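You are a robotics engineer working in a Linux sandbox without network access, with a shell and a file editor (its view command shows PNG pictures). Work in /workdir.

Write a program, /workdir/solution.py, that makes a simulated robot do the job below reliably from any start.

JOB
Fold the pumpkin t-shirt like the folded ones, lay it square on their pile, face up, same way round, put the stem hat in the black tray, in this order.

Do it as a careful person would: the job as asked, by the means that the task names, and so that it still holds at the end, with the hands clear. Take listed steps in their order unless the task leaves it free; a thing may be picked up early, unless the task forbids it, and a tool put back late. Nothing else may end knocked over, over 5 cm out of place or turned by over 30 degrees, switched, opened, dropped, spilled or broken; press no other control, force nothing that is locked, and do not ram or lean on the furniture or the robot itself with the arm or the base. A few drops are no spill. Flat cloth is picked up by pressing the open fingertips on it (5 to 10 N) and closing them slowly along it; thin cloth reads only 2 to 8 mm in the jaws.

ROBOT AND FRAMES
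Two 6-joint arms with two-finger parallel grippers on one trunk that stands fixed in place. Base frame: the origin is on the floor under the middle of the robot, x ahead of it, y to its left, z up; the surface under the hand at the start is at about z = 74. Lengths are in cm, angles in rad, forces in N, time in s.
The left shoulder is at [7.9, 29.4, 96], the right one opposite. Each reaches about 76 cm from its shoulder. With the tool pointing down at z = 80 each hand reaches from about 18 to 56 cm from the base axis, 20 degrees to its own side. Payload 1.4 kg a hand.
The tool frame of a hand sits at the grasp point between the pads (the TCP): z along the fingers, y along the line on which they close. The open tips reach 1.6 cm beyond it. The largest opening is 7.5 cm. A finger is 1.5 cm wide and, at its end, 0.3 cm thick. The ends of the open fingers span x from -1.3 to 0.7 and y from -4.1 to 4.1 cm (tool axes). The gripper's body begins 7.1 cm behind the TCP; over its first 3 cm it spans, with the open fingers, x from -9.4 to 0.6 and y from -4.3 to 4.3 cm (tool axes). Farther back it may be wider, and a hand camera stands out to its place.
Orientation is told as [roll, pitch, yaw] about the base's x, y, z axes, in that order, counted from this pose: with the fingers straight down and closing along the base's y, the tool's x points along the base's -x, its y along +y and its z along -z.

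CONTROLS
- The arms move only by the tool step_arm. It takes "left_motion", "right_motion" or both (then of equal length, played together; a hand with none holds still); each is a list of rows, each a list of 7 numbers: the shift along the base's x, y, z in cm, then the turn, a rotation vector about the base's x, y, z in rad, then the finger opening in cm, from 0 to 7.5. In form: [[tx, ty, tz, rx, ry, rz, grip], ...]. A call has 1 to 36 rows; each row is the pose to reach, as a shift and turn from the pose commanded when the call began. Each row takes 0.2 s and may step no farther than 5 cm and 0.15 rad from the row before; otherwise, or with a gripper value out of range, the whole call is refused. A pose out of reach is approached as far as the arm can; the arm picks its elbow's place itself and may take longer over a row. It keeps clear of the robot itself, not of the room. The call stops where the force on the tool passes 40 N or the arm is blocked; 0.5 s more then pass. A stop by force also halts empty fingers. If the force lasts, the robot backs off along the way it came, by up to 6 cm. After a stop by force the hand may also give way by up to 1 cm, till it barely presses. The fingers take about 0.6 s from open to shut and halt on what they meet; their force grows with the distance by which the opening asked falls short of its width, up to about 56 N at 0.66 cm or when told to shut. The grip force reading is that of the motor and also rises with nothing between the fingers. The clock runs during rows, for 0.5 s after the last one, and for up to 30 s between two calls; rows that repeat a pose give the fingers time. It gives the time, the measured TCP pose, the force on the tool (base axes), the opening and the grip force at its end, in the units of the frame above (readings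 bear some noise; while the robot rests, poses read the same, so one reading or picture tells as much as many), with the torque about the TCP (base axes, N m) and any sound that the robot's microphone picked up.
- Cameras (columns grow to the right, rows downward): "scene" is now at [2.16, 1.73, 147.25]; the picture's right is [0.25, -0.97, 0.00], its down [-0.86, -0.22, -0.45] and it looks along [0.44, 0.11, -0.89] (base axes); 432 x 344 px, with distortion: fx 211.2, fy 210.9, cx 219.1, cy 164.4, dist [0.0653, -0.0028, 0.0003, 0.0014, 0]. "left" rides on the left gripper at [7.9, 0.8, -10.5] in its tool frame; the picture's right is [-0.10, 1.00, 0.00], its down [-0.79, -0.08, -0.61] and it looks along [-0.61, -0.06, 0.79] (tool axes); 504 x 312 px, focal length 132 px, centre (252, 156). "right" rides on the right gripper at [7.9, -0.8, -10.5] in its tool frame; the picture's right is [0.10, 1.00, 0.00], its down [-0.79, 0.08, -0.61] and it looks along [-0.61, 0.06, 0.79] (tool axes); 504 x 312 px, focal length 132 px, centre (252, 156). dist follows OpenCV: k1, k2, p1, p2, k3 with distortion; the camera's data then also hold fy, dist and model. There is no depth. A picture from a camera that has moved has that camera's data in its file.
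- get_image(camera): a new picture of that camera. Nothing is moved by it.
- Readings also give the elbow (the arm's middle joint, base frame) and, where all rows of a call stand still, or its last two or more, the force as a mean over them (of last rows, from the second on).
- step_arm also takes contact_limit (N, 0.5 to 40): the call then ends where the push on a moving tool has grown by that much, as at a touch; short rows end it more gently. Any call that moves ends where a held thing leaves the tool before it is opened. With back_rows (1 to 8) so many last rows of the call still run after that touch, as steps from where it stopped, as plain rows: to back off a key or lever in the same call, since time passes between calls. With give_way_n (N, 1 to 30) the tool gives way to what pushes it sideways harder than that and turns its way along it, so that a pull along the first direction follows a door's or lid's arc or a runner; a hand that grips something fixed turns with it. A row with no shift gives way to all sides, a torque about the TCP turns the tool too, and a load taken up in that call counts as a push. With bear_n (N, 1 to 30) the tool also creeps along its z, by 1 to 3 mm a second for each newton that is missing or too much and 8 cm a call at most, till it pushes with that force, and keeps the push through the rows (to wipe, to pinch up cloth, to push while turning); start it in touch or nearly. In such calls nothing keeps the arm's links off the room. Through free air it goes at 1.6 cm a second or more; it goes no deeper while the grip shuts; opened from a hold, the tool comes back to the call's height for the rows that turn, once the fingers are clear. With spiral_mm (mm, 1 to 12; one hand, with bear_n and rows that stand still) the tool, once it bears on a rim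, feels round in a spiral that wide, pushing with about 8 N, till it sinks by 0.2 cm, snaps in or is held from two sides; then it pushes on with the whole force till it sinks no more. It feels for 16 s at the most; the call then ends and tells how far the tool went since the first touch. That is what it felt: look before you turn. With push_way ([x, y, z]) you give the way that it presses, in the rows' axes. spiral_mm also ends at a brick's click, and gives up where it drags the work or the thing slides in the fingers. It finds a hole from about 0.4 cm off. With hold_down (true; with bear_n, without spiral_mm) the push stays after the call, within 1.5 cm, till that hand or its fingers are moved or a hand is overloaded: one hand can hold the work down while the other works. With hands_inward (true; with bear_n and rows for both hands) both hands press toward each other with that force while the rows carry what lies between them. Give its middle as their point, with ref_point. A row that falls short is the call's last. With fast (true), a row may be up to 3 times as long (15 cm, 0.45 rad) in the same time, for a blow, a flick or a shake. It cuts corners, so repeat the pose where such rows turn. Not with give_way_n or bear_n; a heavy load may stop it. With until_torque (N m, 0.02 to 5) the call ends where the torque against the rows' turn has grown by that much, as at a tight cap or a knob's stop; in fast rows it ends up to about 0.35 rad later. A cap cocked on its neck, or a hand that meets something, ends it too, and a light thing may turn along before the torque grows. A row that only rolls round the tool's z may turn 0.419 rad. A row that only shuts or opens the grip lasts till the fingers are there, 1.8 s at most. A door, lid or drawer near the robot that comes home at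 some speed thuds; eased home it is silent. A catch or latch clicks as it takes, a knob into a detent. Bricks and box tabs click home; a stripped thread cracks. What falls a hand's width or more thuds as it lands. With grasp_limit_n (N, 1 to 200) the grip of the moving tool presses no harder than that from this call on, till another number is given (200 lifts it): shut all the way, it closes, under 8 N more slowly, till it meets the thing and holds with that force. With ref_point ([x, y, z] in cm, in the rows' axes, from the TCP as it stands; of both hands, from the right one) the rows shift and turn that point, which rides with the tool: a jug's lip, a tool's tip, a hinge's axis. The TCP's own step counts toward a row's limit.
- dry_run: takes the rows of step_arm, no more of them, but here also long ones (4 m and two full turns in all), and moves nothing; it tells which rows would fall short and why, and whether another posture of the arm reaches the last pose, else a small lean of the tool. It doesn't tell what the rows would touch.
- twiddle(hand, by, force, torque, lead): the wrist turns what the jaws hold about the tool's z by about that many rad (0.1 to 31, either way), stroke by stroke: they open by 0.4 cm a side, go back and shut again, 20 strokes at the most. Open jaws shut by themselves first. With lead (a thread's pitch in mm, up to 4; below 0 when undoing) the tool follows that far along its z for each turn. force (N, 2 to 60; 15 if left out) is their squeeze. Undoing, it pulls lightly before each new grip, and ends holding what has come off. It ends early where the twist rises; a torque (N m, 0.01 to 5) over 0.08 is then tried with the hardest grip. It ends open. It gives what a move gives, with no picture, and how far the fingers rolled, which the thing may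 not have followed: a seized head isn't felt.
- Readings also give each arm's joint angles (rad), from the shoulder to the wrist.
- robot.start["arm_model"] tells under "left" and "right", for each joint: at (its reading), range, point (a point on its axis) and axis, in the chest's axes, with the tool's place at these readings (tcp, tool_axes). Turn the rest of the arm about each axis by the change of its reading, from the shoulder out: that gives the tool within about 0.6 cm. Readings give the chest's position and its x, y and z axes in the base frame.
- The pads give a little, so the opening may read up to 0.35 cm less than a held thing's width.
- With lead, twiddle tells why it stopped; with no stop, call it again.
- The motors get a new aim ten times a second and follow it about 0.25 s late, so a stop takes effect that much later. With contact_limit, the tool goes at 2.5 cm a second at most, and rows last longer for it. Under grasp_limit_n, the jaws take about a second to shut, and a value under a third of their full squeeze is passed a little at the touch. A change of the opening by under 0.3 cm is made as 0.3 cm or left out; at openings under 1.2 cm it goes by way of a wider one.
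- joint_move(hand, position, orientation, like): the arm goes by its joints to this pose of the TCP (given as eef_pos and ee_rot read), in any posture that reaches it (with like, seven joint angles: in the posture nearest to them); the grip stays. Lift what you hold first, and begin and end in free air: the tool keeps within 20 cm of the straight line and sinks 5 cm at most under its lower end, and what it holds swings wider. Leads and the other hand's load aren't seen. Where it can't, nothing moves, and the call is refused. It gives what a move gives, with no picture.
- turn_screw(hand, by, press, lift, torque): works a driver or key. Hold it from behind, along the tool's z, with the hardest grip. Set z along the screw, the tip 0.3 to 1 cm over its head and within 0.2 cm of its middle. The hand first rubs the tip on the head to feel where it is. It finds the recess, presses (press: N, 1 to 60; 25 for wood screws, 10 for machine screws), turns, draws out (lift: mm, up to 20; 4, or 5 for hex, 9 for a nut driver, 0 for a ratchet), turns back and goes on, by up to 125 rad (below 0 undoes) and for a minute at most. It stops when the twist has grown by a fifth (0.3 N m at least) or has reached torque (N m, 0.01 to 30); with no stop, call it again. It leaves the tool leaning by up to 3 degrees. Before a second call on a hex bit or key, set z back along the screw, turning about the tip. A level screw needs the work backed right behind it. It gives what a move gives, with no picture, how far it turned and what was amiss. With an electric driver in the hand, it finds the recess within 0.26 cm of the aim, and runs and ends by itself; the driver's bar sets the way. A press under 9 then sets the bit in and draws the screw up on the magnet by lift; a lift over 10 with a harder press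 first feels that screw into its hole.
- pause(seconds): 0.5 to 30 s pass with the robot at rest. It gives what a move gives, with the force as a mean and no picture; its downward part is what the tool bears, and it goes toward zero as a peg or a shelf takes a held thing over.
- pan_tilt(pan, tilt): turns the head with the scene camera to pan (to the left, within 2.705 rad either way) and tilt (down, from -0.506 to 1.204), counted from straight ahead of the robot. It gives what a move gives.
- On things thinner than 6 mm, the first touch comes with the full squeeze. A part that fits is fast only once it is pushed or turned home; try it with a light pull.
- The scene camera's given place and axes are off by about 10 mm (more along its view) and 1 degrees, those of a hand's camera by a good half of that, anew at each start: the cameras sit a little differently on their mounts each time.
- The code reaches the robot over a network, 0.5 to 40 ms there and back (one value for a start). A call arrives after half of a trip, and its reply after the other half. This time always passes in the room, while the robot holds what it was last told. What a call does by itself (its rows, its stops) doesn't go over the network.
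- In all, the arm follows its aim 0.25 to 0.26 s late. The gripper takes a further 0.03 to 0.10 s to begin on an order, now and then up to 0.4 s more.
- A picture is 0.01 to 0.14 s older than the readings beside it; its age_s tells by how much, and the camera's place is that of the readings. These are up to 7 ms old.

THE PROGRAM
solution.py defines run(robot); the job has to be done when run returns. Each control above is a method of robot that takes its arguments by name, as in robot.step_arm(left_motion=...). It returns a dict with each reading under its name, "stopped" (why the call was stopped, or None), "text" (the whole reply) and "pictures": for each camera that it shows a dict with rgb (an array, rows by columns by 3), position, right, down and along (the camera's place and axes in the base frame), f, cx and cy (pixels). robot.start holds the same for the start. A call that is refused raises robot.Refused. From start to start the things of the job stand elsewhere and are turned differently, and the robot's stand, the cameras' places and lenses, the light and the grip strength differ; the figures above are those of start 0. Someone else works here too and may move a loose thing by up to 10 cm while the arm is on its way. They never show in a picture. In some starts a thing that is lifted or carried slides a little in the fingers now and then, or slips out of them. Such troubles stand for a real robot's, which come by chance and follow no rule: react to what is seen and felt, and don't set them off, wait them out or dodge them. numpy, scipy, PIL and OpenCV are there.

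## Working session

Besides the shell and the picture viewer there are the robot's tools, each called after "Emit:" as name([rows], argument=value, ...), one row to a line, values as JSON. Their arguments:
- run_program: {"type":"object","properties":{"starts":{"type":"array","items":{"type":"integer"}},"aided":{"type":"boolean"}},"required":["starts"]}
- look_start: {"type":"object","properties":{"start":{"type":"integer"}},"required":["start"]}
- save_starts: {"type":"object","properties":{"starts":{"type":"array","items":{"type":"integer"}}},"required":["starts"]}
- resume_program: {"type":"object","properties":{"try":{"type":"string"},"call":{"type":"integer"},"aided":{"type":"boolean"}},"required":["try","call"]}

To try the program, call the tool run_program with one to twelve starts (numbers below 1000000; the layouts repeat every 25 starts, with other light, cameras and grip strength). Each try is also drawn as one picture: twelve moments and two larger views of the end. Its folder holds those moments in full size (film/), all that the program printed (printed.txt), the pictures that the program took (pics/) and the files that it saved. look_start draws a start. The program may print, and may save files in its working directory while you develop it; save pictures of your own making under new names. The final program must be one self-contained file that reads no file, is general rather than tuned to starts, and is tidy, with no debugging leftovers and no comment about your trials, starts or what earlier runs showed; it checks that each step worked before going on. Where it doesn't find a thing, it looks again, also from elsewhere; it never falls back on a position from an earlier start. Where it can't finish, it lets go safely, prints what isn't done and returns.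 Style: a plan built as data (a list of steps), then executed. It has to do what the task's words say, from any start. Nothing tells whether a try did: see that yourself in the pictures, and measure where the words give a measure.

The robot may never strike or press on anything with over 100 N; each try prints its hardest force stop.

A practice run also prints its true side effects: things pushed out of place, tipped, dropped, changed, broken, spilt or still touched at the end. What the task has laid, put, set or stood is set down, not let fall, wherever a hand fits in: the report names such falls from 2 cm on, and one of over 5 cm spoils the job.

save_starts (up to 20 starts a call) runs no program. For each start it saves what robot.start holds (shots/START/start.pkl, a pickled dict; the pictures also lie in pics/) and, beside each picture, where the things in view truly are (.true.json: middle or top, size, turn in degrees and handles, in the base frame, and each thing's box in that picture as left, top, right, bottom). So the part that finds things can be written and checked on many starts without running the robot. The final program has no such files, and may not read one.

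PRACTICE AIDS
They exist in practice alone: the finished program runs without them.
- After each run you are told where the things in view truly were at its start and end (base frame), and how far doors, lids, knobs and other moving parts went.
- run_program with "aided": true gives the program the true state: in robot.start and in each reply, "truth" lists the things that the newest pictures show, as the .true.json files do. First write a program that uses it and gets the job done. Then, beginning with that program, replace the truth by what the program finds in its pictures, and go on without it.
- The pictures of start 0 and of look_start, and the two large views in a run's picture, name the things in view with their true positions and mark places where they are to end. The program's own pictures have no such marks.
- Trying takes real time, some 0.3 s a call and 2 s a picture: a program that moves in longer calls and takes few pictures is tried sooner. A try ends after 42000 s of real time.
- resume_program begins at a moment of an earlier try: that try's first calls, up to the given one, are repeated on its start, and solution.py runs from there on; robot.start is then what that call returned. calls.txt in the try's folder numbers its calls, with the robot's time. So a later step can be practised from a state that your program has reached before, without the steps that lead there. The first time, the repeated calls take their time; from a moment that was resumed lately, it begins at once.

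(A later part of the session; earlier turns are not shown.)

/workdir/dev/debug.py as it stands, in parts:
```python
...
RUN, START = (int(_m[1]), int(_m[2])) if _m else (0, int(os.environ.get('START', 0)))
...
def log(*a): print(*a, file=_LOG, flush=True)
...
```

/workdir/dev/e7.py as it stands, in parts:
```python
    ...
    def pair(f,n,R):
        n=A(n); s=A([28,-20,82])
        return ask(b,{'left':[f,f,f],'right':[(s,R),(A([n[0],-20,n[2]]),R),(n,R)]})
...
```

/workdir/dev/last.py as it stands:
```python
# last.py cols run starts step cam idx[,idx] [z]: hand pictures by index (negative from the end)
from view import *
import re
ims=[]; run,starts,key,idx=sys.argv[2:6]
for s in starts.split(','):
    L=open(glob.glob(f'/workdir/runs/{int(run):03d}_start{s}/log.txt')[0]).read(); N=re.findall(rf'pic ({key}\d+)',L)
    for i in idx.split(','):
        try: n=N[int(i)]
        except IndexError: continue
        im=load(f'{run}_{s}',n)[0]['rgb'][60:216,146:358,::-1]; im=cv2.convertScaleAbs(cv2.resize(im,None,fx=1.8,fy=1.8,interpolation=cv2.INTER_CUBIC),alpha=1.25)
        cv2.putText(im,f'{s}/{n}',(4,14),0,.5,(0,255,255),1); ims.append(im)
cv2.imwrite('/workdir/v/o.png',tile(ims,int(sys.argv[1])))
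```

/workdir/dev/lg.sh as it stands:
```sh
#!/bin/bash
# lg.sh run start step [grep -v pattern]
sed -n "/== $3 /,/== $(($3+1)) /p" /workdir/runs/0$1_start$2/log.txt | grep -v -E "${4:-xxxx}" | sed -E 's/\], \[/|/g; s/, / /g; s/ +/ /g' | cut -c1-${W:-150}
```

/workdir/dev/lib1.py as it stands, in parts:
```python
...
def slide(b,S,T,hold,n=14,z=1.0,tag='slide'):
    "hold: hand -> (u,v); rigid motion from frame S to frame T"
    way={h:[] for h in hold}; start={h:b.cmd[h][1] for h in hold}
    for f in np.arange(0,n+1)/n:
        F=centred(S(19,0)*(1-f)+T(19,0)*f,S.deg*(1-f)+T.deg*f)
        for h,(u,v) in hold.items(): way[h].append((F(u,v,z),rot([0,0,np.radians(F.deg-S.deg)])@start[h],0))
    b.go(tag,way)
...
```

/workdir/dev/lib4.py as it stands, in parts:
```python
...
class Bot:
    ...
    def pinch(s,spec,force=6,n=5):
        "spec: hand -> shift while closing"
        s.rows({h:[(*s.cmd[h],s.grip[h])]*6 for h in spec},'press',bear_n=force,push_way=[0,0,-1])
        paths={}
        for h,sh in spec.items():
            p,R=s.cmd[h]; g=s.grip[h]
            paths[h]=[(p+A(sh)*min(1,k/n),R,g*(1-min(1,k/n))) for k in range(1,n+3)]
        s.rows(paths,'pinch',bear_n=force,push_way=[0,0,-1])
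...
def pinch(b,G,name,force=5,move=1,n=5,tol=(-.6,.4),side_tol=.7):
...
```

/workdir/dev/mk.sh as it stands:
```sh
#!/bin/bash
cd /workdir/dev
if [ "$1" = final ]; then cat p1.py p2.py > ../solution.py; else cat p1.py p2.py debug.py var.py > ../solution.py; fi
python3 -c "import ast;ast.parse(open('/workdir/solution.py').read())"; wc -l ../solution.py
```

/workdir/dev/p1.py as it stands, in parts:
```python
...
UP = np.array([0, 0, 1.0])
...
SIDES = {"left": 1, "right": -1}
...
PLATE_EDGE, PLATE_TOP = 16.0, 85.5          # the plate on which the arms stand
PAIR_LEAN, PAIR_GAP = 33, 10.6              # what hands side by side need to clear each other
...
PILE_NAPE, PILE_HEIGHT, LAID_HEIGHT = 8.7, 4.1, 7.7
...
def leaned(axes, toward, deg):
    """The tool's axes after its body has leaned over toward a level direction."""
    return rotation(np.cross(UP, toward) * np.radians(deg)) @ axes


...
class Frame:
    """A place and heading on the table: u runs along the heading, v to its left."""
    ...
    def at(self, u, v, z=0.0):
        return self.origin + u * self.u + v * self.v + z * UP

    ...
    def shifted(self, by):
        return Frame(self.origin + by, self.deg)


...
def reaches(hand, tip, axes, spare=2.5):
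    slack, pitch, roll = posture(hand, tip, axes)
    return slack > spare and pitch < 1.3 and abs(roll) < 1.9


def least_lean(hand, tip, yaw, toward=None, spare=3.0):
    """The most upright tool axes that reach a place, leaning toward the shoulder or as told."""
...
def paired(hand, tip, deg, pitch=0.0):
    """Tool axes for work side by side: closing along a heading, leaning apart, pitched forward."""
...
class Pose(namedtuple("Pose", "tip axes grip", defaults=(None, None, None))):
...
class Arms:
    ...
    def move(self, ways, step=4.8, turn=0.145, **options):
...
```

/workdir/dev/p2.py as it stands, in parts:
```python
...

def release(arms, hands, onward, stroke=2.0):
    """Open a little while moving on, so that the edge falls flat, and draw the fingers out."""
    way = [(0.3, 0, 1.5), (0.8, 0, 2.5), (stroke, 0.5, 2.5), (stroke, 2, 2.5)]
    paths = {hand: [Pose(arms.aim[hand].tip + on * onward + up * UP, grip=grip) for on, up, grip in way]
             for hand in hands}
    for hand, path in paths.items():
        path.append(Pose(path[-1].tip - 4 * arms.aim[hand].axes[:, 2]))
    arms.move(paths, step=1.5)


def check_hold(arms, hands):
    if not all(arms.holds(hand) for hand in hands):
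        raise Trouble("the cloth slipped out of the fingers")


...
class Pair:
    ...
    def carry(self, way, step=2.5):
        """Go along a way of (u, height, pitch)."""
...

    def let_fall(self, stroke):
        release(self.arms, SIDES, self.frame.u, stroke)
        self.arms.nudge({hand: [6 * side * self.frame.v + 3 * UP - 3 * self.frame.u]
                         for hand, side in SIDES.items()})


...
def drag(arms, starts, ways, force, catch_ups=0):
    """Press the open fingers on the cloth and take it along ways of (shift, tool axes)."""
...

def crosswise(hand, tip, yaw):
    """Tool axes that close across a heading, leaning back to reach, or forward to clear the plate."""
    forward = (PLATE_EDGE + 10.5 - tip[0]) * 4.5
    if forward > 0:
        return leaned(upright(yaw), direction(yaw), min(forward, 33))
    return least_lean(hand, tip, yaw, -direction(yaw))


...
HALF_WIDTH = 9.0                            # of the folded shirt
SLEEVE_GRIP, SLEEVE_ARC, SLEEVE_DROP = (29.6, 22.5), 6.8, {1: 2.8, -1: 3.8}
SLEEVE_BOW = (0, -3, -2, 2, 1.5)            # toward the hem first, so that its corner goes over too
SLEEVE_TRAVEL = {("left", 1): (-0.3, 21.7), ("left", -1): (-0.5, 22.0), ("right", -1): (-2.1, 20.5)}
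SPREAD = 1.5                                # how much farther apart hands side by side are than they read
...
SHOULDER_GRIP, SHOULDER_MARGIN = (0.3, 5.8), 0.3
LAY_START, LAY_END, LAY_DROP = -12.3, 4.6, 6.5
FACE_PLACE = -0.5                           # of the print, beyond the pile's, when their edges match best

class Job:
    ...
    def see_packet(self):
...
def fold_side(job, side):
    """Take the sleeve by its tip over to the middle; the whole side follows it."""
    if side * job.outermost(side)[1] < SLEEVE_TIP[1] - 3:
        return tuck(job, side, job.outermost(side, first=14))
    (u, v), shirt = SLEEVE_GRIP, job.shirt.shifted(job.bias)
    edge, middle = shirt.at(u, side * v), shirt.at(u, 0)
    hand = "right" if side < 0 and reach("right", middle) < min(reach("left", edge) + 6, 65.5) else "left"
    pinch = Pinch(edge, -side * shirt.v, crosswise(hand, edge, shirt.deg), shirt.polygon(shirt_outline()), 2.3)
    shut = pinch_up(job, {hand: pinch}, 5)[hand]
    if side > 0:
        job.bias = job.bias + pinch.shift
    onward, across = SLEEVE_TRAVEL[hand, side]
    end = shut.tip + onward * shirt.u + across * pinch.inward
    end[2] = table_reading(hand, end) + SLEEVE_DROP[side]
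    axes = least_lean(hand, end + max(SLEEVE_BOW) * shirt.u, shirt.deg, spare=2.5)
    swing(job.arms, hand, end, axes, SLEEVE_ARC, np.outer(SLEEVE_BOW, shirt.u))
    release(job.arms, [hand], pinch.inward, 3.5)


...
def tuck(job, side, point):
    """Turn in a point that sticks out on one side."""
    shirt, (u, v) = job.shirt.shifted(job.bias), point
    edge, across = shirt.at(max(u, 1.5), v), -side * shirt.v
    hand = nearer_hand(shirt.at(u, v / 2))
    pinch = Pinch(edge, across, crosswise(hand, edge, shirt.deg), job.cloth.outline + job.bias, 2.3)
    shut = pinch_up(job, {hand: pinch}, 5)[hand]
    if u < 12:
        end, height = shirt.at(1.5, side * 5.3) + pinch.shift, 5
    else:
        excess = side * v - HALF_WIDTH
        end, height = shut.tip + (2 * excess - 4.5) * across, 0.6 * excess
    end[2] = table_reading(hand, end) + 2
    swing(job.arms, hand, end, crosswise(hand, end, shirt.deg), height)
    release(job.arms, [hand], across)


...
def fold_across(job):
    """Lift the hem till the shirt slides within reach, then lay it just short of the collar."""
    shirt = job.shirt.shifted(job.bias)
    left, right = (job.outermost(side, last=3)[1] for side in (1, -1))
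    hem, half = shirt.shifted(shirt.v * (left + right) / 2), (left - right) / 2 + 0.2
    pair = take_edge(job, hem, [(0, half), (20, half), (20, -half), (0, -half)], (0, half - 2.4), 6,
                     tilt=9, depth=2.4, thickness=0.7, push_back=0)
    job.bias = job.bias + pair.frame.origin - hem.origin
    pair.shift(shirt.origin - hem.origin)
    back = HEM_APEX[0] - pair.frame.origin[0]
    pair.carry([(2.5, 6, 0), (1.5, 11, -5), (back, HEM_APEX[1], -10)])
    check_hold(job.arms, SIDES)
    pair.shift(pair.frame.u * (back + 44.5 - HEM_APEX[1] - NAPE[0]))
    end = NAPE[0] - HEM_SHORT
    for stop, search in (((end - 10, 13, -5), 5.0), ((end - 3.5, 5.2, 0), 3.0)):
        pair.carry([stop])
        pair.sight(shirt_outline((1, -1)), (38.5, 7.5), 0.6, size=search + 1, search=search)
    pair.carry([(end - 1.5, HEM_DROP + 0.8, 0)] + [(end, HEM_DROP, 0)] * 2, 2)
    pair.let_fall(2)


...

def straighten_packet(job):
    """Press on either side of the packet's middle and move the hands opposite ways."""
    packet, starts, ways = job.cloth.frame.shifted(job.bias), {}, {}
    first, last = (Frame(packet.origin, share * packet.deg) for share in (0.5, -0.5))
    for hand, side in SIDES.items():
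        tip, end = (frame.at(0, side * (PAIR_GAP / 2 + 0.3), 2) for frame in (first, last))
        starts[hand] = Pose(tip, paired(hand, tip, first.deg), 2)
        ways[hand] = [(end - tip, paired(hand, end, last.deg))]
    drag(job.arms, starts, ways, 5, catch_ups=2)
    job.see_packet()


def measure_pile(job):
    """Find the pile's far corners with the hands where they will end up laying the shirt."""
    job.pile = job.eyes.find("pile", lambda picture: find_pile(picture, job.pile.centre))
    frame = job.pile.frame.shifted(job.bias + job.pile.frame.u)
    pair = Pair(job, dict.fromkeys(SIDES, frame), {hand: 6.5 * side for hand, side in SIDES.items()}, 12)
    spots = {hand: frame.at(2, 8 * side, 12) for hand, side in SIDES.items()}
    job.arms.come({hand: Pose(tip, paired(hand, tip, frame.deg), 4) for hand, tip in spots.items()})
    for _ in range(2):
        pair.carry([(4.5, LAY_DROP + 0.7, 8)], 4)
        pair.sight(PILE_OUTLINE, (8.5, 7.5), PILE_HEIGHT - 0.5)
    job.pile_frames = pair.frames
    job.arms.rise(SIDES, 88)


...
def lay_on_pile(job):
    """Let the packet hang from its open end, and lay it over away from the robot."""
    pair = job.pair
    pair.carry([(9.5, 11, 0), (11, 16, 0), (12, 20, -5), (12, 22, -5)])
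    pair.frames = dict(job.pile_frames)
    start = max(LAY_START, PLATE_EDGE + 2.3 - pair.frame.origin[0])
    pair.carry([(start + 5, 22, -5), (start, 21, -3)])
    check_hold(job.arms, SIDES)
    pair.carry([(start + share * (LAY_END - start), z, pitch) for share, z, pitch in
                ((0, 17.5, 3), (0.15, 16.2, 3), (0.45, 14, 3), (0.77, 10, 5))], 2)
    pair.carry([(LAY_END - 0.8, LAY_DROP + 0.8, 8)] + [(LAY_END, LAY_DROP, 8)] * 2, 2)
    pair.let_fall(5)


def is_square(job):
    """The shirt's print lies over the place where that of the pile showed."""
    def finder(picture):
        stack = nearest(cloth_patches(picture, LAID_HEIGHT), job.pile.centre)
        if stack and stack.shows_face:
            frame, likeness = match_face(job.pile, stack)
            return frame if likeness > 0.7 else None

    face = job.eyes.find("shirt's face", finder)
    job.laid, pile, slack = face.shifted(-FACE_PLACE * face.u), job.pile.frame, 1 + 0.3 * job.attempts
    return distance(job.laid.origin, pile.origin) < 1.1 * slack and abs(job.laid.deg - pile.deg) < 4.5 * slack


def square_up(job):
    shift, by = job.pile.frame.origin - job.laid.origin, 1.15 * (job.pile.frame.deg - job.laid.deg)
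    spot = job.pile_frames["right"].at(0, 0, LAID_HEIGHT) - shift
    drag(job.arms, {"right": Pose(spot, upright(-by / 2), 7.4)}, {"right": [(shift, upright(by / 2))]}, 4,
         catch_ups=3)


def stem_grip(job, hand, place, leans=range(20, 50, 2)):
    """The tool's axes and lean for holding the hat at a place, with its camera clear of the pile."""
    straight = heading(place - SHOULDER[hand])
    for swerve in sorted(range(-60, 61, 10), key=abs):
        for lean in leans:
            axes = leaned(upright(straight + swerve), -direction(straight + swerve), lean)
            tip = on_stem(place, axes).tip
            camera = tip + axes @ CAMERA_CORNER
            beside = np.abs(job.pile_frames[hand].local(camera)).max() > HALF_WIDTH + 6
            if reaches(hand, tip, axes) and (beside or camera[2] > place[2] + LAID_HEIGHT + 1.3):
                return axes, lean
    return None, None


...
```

View /workdir/v/o.png

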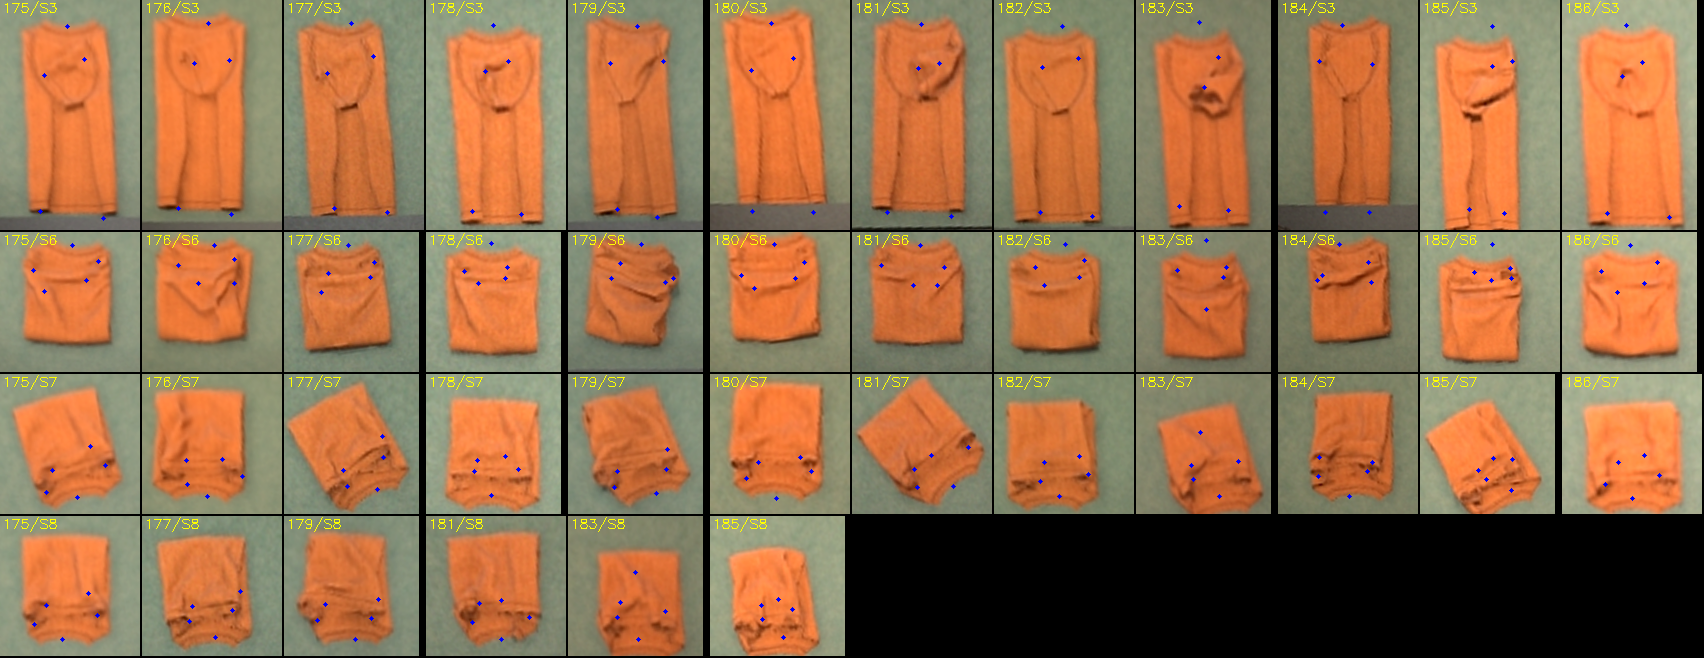

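```bash
cd /workdir/dev; cat a1.py; W=190 ./lg.sh 29 185 3 "rise|park|match" | cut -c1-170 | tail -22
```

```text
# a1.py run starts : side folds
import sys,re,glob
exec(open('p1.py').read())
from view import load
np.set_printoptions(precision=1,suppress=True,linewidth=200)
run=int(sys.argv[1])
def sh(r): return [t for t in r['truth'] if t['name']=='pumpkin t-shirt'][0]
for d in sorted(glob.glob(f'/workdir/runs/{run:03d}_*')):
    s=d.split('start')[1]; L=open(d+'/log.txt').read()
    try: t0=sh(load(f'{run}_{s}','S0')[1]); p,r,_=load(f'{run}_{s}','S3')
    except Exception as e: continue
    t=sh(r); hem=np.mean(t0['own_corners'][:2],0); S0=Frame(hem,heading(np.array(t0['neck'])-hem))
    patch=nearest(cloth_patches(p,.5),t['centre']); F,share=fit_outline(p,patch,shirt_outline((1,-1)),S0)
    u,v=F.local(patch.points); w=[np.ptp(v[abs(u-k)<1]) for k in (4,20,34)]
    T=Frame(np.array(t['neck'])-38.5*F.u,F.deg); c=np.array(T.local(t['own_corners'])).T
    out=f"{s} w{np.array(w)} hem v{c[:2,1]} tipL{c[2]} tipR{c[3]} top{t['top_z']}"
    for k in (2,3):
        sec=L.split(f'== {k} ')[1].split('== ')[0]
        P=re.findall(r'pinch_up (.)\[(.*?)\]\[(.*?)\].* o(\S+)/',sec); W=re.findall(r'swing .\[(.*?)\]',sec)
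        a=np.array(P[-1][1].split(),float); b=np.array(W[-1].split(),float); S=S0
        if k==3:
            t2=sh(load(f'{run}_{s}','S2')[1]); tipv=S0.local(t2['own_corners'][3])[1]
        else: tipv=23
        out+=f" |{P[-1][0]} o{P[-1][3]} in{abs(tipv)-abs(S0.local(a)[1]):.1f} d{np.array([(b-a)@S.u,abs((b-a)@S.v),(b-a)[2]])} n{sec.count('press')}"
    print(out)
28 pic 3s0 [[26.9 0.8 74.2|28.4 19.7 74.6|58.0 11.2 76.0|57.1 -7.5 74.2]] [65.3 15.4 74.2] 76.5
29 [40] come l[56.6 -6.8 83.6][-1 -46 1] F[2 -1 1] o5.5/0 
30 pic 3l0 [[26.9 0.8 74.2|28.4 19.7 74.6|58.0 11.2 76.0|57.1 -7.5 74.2]] [65.3 15.4 74.2] 76.5
31 [41] land_on_edges l[54.7 -6.2 77.8][0 -46 1] F[1 -2 0] o5.5/0 
32 pic 3l1 [[26.9 0.8 74.2|28.4 19.7 74.6|58.0 11.2 76.0|57.1 -7.5 74.2]] [65.3 15.4 74.2] 76.5
33 [42] land_on_edges l[53. -6.4 76.3][0 -46 0] F[2 -1 0] o3.71/0 
34 [44] press l[53.1 -6.6 74.7][0 -46 1] F[-1 1 1] o3.71/0 
35 [46] press l[53.7 -6.9 74.6][-2 -48 2] F[-1 1 4] o3.71/0 
36 pic 3l2 [[26.9 0.8 74.2|28.4 19.6 74.6|58.0 11.1 76.0|57.7 -7.5 74.1]] [65.3 15.4 74.2] 76.5
37 [47] land_on_edges l[53.1 -5.8 76.7][1 -46 1] F[0 0 -1] o3.71/0 
38 [50] press l[53.5 -6.1 75.4][-1 -47 1] F[0 -1 0] o3.71/0 
39 [52] press l[53.9 -6.4 74.6][-2 -48 2] F[-2 1 4] o3.71/0 
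40 pic 3l3 [[27.0 0.7 74.2|28.5 19.5 74.6|58.0 11.1 76.0|57.8 -7.6 74.1]] [65.4 15.4 74.2] 76.5
41 [54] pinch_up l[54.7 -5.7 74.5][-5 -50 5] F[0 0 5] o0.12/54 
42 [55] lift l[54.7 -5.1 76.2][1 -46 1] F[-2 1 0] o0.12/56 
43 [59] swing l[55.7 16.2 79.3][-3 -12 1] F[0 -1 0] o0.12/54 
44 pic 3l4 [[28.3 11.2 74.7|29.2 18.2 74.6|58.8 9.6 75.4|58.0 13.6 77.2]] [65.7 13.6 74.2] 80.5
45 [61] release l[54.3 20. 84. ][-3 -10 1] F[-2 0 -2] o2.54/0 
46 pic 3l5 [[28.3 11.2 74.7|29.2 18.2 74.6|58.8 9.6 75.4|57.8 13.6 75.8]] [65.7 13.6 74.2] 78.1
49 pic 3s1 [[28.3 11.2 74.7|29.2 18.2 74.6|58.8 9.6 75.4|57.8 13.6 75.8]] [65.7 13.6 74.2] 78.1
 > after: True shirt [24.63 17.11] -0.9 out [37.24 8.51] [ 1.02 -8.59]
== 4 pull the hem clear of the robot (call 49) bias [ 2.7 -1.6]
```

```bash
cd /workdir/dev; python3 last.py 4 29 181,183,185,180,184,182 3l -2,-1; for s in 181 183 185 180 184 182; do sed -n '/== 3/,/== 4/p' ../runs/029_start$s/log.txt | grep -B2 -A3 "swing" | sed 's/\], \[/|/g; s/,//g' | cut -c1-150 | awk '{ if ($2=="pic") {split($0,a,"|"); print "   ",$3,"tipL",a[3],"tipR",a[4],a[5]} else print }'; done
```

```text
39 [50] pinch_up l[51.5 -2.5 75.2][-4 -25 1] F[1 -2 5] o0.16/34 
40 [51] lift l[51.5 -2.4 77.9][-2 -23 1] F[-2 2 1] o0.16/33 
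41 [55] swing l[52. 19.4 77.1][0 -3 0] F[3 -2 -1] o0.16/34 
    3l4 tipL 53.2 15.5 74.8 tipR 52.3 19.3 77.1]] [61.1 19.1 74.2] 78.0 
43 [57] release l[51.8 23. 83.1][0 -3 1] F[1 0 -1] o2.46/0 
    3l5 tipL 53.2 15.5 74.8 tipR 52.4 19.7 76.8]] [61.1 19.1 74.2] 77.8 
36 [48] pinch_up l[53. -6.6 74.8][-4 -44 7] F[0 0 5] o0.13/50 
37 [49] lift l[52.9 -6.4 77.3][0 -41 4] F[0 1 0] o0.13/50 
38 [53] swing l[52.4 15.1 78.1][-2 -6 4] F[3 -1 0] o0.13/50 
    3l3 tipL 55.5 10.5 75.3 tipR 51.4 14.5 77.8]] [62.5 14.4 74.2] 79.6 
40 [55] release l[51.5 19. 83.4][-2 -6 4] F[-1 -1 0] o2.51/0 
    3l4 tipL 55.5 10.5 75.4 tipR 49.6 13.3 76.6]] [62.5 14.4 74.2] 78.6 
41 [54] pinch_up l[54.7 -5.7 74.5][-5 -50 5] F[0 0 5] o0.12/54 
42 [55] lift l[54.7 -5.1 76.2][1 -46 1] F[-2 1 0] o0.12/56 
43 [59] swing l[55.7 16.2 79.3][-3 -12 1] F[0 -1 0] o0.12/54 
    3l4 tipL 58.8 9.6 75.4 tipR 58.0 13.6 77.2]] [65.7 13.6 74.2] 80.5 
45 [61] release l[54.3 20. 84. ][-3 -10 1] F[-2 0 -2] o2.54/0 
    3l5 tipL 58.8 9.6 75.4 tipR 57.8 13.6 75.8]] [65.7 13.6 74.2] 78.1 
36 [46] pinch_up l[48. -0.6 74.5][-2 -15 5] F[1 -2 7] o0.19/58 
37 [47] lift l[47.9 -0.5 77.1][-1 -14 5] F[-1 1 0] o0.19/58 
38 [50] swing l[47.3 21.3 78.6][0 -1 5] F[-1 0 0] o0.19/58 
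    3l3 tipL 49.4 16.4 74.7 tipR 49.0 21.1 77.8]] [56.2 20.8 74.2] 79.4 
40 [53] release l[46.5 24.9 83.1][1 1 5] F[0 0 -1] o2.5/0 
    3l4 tipL 49.4 16.4 74.7 tipR 47.0 24.7 76.1]] [56.2 20.8 74.2] 76.5 
35 [45] pinch_up l[48.1 5.2 74.2][-3 -8 4] F[0 -2 6] o0.23/39 
36 [46] lift l[47.9 5.6 76.4][0 -7 3] F[-1 1 0] o0.23/39 
37 [49] swing l[48. 27.2 78.9][1 -1 3] F[0 -1 1] o0.23/39 
    3l3 tipL 48.1 20.2 75.1 tipR 49.0 27.2 79.7]] [55.9 26.2 74.2] 79.7 
39 [52] release l[47.3 30.8 83.6][1 1 3] F[-1 0 0] o2.5/0 
    3l4 tipL 48.1 20.2 75.1 tipR 48.7 30.7 75.7]] [55.9 26.2 74.2] 76.5 
40 [52] pinch_up l[48.8 1.6 74.6][-2 -12 3] F[1 -2 7] o0.26/58 
41 [53] lift l[48.7 1.8 77.3][-1 -11 3] F[-4 3 1] o0.23/58 
42 [56] swing l[48.8 23.7 78.2][1 -1 3] F[0 -1 0] o0.23/58 
    3l4 tipL 51.2 20.2 74.9 tipR 50.1 23.8 79.1]] [57.8 23.4 74.2] 79.2 
44 [59] release l[47.9 27.1 82.9][1 1 3] F[-2 0 -1] o2.54/0 
    3l5 tipL 51.2 20.2 74.9 tipR 49.5 27.3 76.0]] [57.8 23.4 74.2] 76.6 
```

View /workdir/v/o.png

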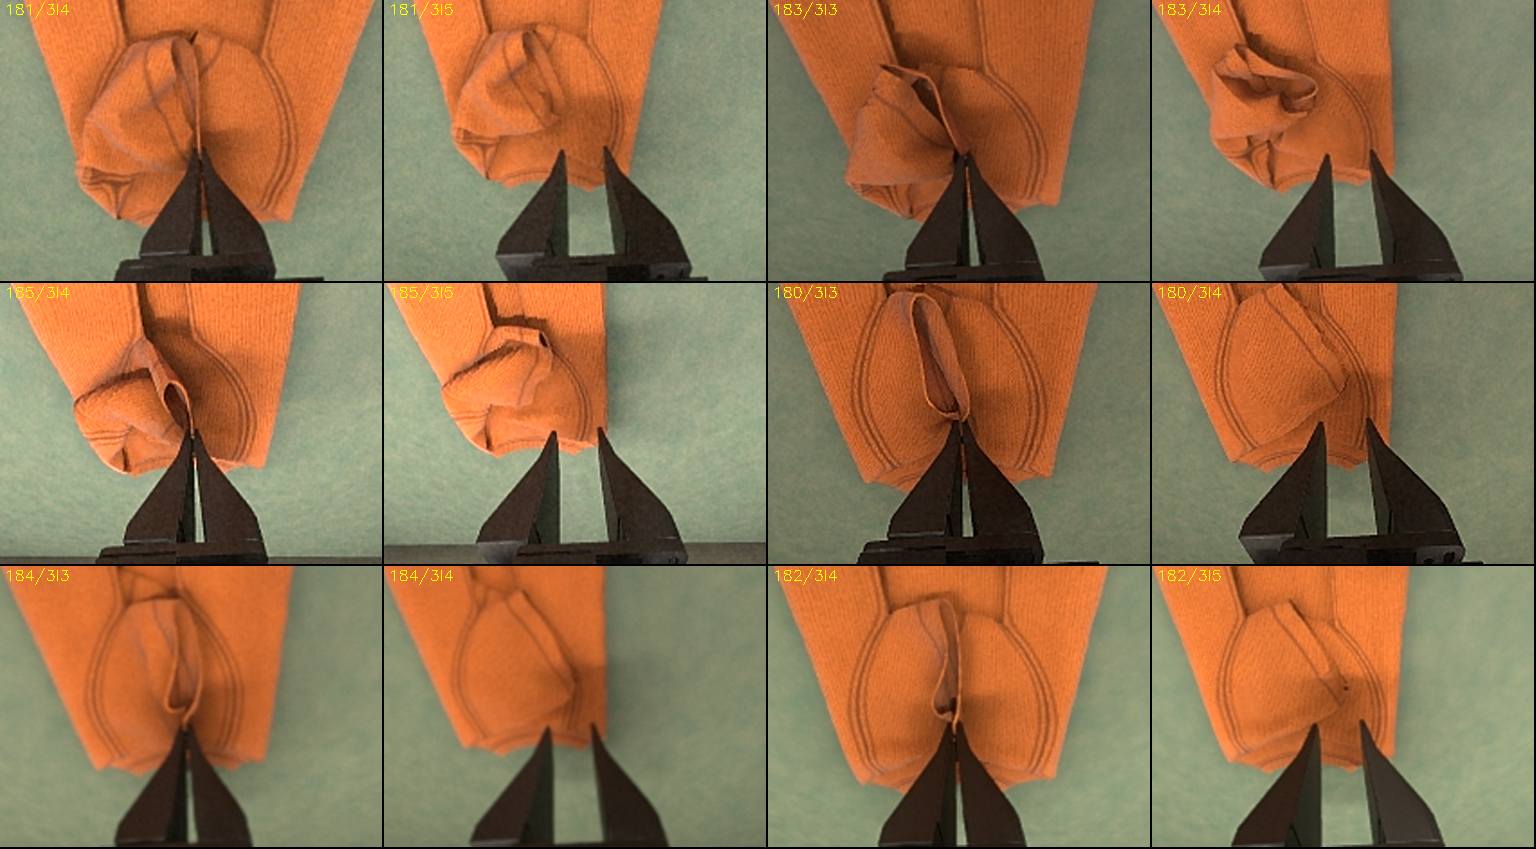

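```bash
cd /workdir/dev; python3 - <<'E'
p2=open('p2.py').read()
def rep(s,a,b):
    assert s.count(a)==1,(s.count(a),a); return s.replace(a,b)
# release with a way table
a=p2.index('def release('); b=p2.index('def check_hold')
p2=p2[:a]+'''def release(arms, hands, onward, way):
    """Open a little along a way of (on, up, opening, lean back), so that the edge falls flat."""
    paths = {}
    for hand in hands:
        tip, axes, _ = arms.aim[hand]
        path = [Pose(tip + on * onward + up * UP, leaned(axes, -onward, back), grip) for on, up, grip, back in way]
        paths[hand] = path + [Pose(path[-1].tip - 4 * path[-1].axes[:, 2])]
    arms.move(paths, step=1.5)


def dropping(stroke):
    return [(0.3, 0, 1.5, 0), (0.8, 0, 2.5, 0), (stroke, 0.5, 2.5, 0), (stroke, 2, 2.5, 0)]


'''+p2[b:]
p2=rep(p2,'''    def let_fall(self, stroke):
        release(self.arms, SIDES, self.frame.u, stroke)''','''    def let_fall(self, way):
        release(self.arms, SIDES, self.frame.u, way)''')
p2=rep(p2,'release(job.arms, [hand], pinch.inward, 3.5)','release(job.arms, [hand], pinch.inward, dropping(3.5))')
p2=rep(p2,'release(job.arms, [hand], across)','release(job.arms, [hand], across, dropping(2))')
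p2=rep(p2,'pair.let_fall(2)','pair.let_fall(dropping(2))')
# sleeves
p2=rep(p2,'''    axes = least_lean(hand, end + max(SLEEVE_BOW) * shirt.u, shirt.deg, spare=2.5)
''','''    farthest, axes = end + max(SLEEVE_BOW) * shirt.u, pinch.axes
    if not reaches(hand, farthest, axes):
        axes = least_lean(hand, farthest, shirt.deg, spare=2.5)
''')
p2=rep(p2,'''{("left", 1): (-0.3, 21.7), ("left", -1): (-0.5, 22.0), ("right", -1): (-2.1, 20.5)}''','''{("left", 1): (-0.3, 20.9), ("left", -1): (-0.5, 21.2), ("right", -1): (-2.1, 20.1)}''')
p2=rep(p2,'(29.6, 22.5), 6.8,','(29.6, 22.5), 6.6,')
# slide
p2=rep(p2,'''def crosswise(''','''def slide(arms, frames, height, shift, by, force):
    """Shift and turn folded cloth with a hand on either side, ahead of its middle so as to pull it."""
    starts, ways, aside = {}, {}, PAIR_GAP / 2 + 0.3
    for hand, side in SIDES.items():
        frame = frames[hand]
        first, last = Frame(frame.origin, frame.deg - by / 2), Frame(frame.origin + shift, frame.deg + by / 2)
        ahead = np.clip(1.5 * shift @ frame.u, -2.5, 2.5)
        tip, end = first.at(ahead, side * aside, height), last.at(ahead, side * (aside + 0.2), height)
        starts[hand] = Pose(tip, paired(hand, tip, first.deg), 2)
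        ways[hand] = [(end - tip, paired(hand, end, last.deg))]
    drag(arms, starts, ways, force, catch_ups=3)


def crosswise(''')
a=p2.index('def straighten_packet('); b=p2.index('def measure_pile')
p2=p2[:a]+'''def straighten_packet(job):
    frame = Frame(job.cloth.frame.origin + job.bias, 0)
    slide(job.arms, dict.fromkeys(SIDES, frame), 2, np.zeros(3), -1.1 * job.cloth.frame.deg, 5)
    job.see_packet()


'''+p2[b:]
a=p2.index('def square_up('); b=p2.index('def stem_grip')
p2=p2[:a]+'''def square_up(job):
    shift, by = job.pile.frame.origin - job.laid.origin, job.pile.frame.deg - job.laid.deg
    frames = {hand: frame.shifted(-shift) for hand, frame in job.pile_frames.items()}
    slide(job.arms, frames, LAID_HEIGHT, 1.1 * shift, 1.1 * by, 4)


'''+p2[b:]
# lay
p2=rep(p2,'''LAY_START, LAY_END, LAY_DROP = -12.3, 4.6, 6.5
''','''LAY_START, LAY_RUN, LAY_ASIDE, LAY_DROP = -12.3, 15.7, -0.9, 6.5
WIPING = [(0.3, 0, 1.5, 0), (0.8, -0.3, 2.5, 2), (2, -0.8, 2.5, 8), (7, -0.8, 2.5, 18), (7.5, 2, 2.5, 18)]
''')
a=p2.index('    pair.frames = dict(job.pile_frames)'); b=p2.index('def is_square')
p2=p2[:a]+'''    pair.frames = {hand: frame.shifted(LAY_ASIDE * frame.v) for hand, frame in job.pile_frames.items()}
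    start = max(LAY_START, PLATE_EDGE + 2.3 - pair.frame.origin[0])
    end = start + LAY_RUN
    pair.carry([(start + 5, 22, -5), (start, 21, -3)])
    check_hold(job.arms, SIDES)
    pair.carry([(start + share * LAY_RUN, z, pitch) for share, z, pitch in
                ((0, 17.5, 3), (0.15, 16.2, 3), (0.45, 14, 3), (0.77, 10, 5))], 2)
    pair.carry([(end - 0.8, LAY_DROP + 0.8, 8)] + [(end, LAY_DROP, 8)] * 2, 2)
    pair.let_fall(WIPING)


'''+p2[b:]
open('p2.py','w').write(p2)
E
cat > var.py <<'E'
if START >= 225: SLEEVE_ARC, SLEEVE_DROP = 6.8, {1: 2.8, -1: 5.0}
log('  > variant', SLEEVE_ARC, SLEEVE_DROP)
E
./mk.sh; python3 fake.py 8 10;  grep -A9 "== 12" /tmp/f/log.txt | grep -v '!!' | cut -c1-160; grep swing /tmp/f/log.txt; cp p1.py old_p1_30.py; cp p2.py old_p2_30.py; cp var.py old_var_30.py
```

```text
1384 ../solution.py
8 t 248
10 t 245
== 12 set it square on the pile (call 135) bias [1.3 0.5]
136 [161] park l[24. 50. 99.1][0 -17 45] F[-1 0 0] o4.0/0 r[24. -45. 99.8][-3 -16 -30] F[0 0 0] o4.0/0 
137 pic 12s0
138 [166] come l[28.3 -14.7 87. ][0 -33 -86] F[-1 0 0] o2.0/0 r[29.1 -25.9 87. ][0 -33 94] F[0 0 0] o2.0/0 
139 [167] drag l[28.3 -14.7 83.1][0 -33 -86] F[-1 0 0] o2.0/0 r[29.1 -25.9 83.1][0 -33 94] F[0 0 0] o2.0/0 
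140 [169] press l[28.3 -14.7 74.5][0 -33 -86] F[-1 0 0] o2.0/0 r[29.1 -25.9 74.5][0 -33 94] F[0 0 0] o2.0/0 
22 [30] swing l[57.8 13.7 77.7][-6 -18 1] F[-1 0 0] o0.8/0 
41 [54] swing l[57.6 15.7 78.7][0 -47 0] F[-1 0 0] o0.8/0 
```

```bash
cd /workdir; ls dev; wc -l solution.py dev/p1.py dev/p2.py; cat dev/var.py
```

```text
a1.py
a10.py
a11.py
a12.py
a13.py
a14.py
a15.py
a2.py
a3.py
a4.py
a5.py
a6.py
a6b.py
a7.py
a8.py
a9.py
cal.py
debug.py
e1.py
e10.py
e11.py
e12.py
e2.py
e3.py
e4.py
e5.py
e6.py
e7.py
e8.py
e9.py
fake.py
fin.py
grid.py
h1.py
k2.py
kin.py
last.py
lg.sh
lib0.py
lib1.py
lib2.py
lib3.py
lib4.py
log.txt
mk.sh
mv.py
old_p1_20.py
old_p1_21.py
old_p1_24.py
old_p1_27.py
old_p1_28.py
old_p1_29.py
old_p1_30.py
old_p2_20.py
old_p2_21.py
old_p2_24.py
old_p2_27.py
old_p2_28.py
old_p2_29.py
old_p2_30.py
old_var_27.py
old_var_28.py
old_var_29.py
old_var_30.py
p1.py
p2.py
pr.py
sv.py
t.py
t1.py
t2.py
t3.py
t4.py
t5.py
t6.py
tv.py
var.py
view.py
z.py
  1384 solution.py
   626 dev/p1.py
   662 dev/p2.py
  2672 total
if START >= 225: SLEEVE_ARC, SLEEVE_DROP = 6.8, {1: 2.8, -1: 5.0}
log('  > variant', SLEEVE_ARC, SLEEVE_DROP)
```

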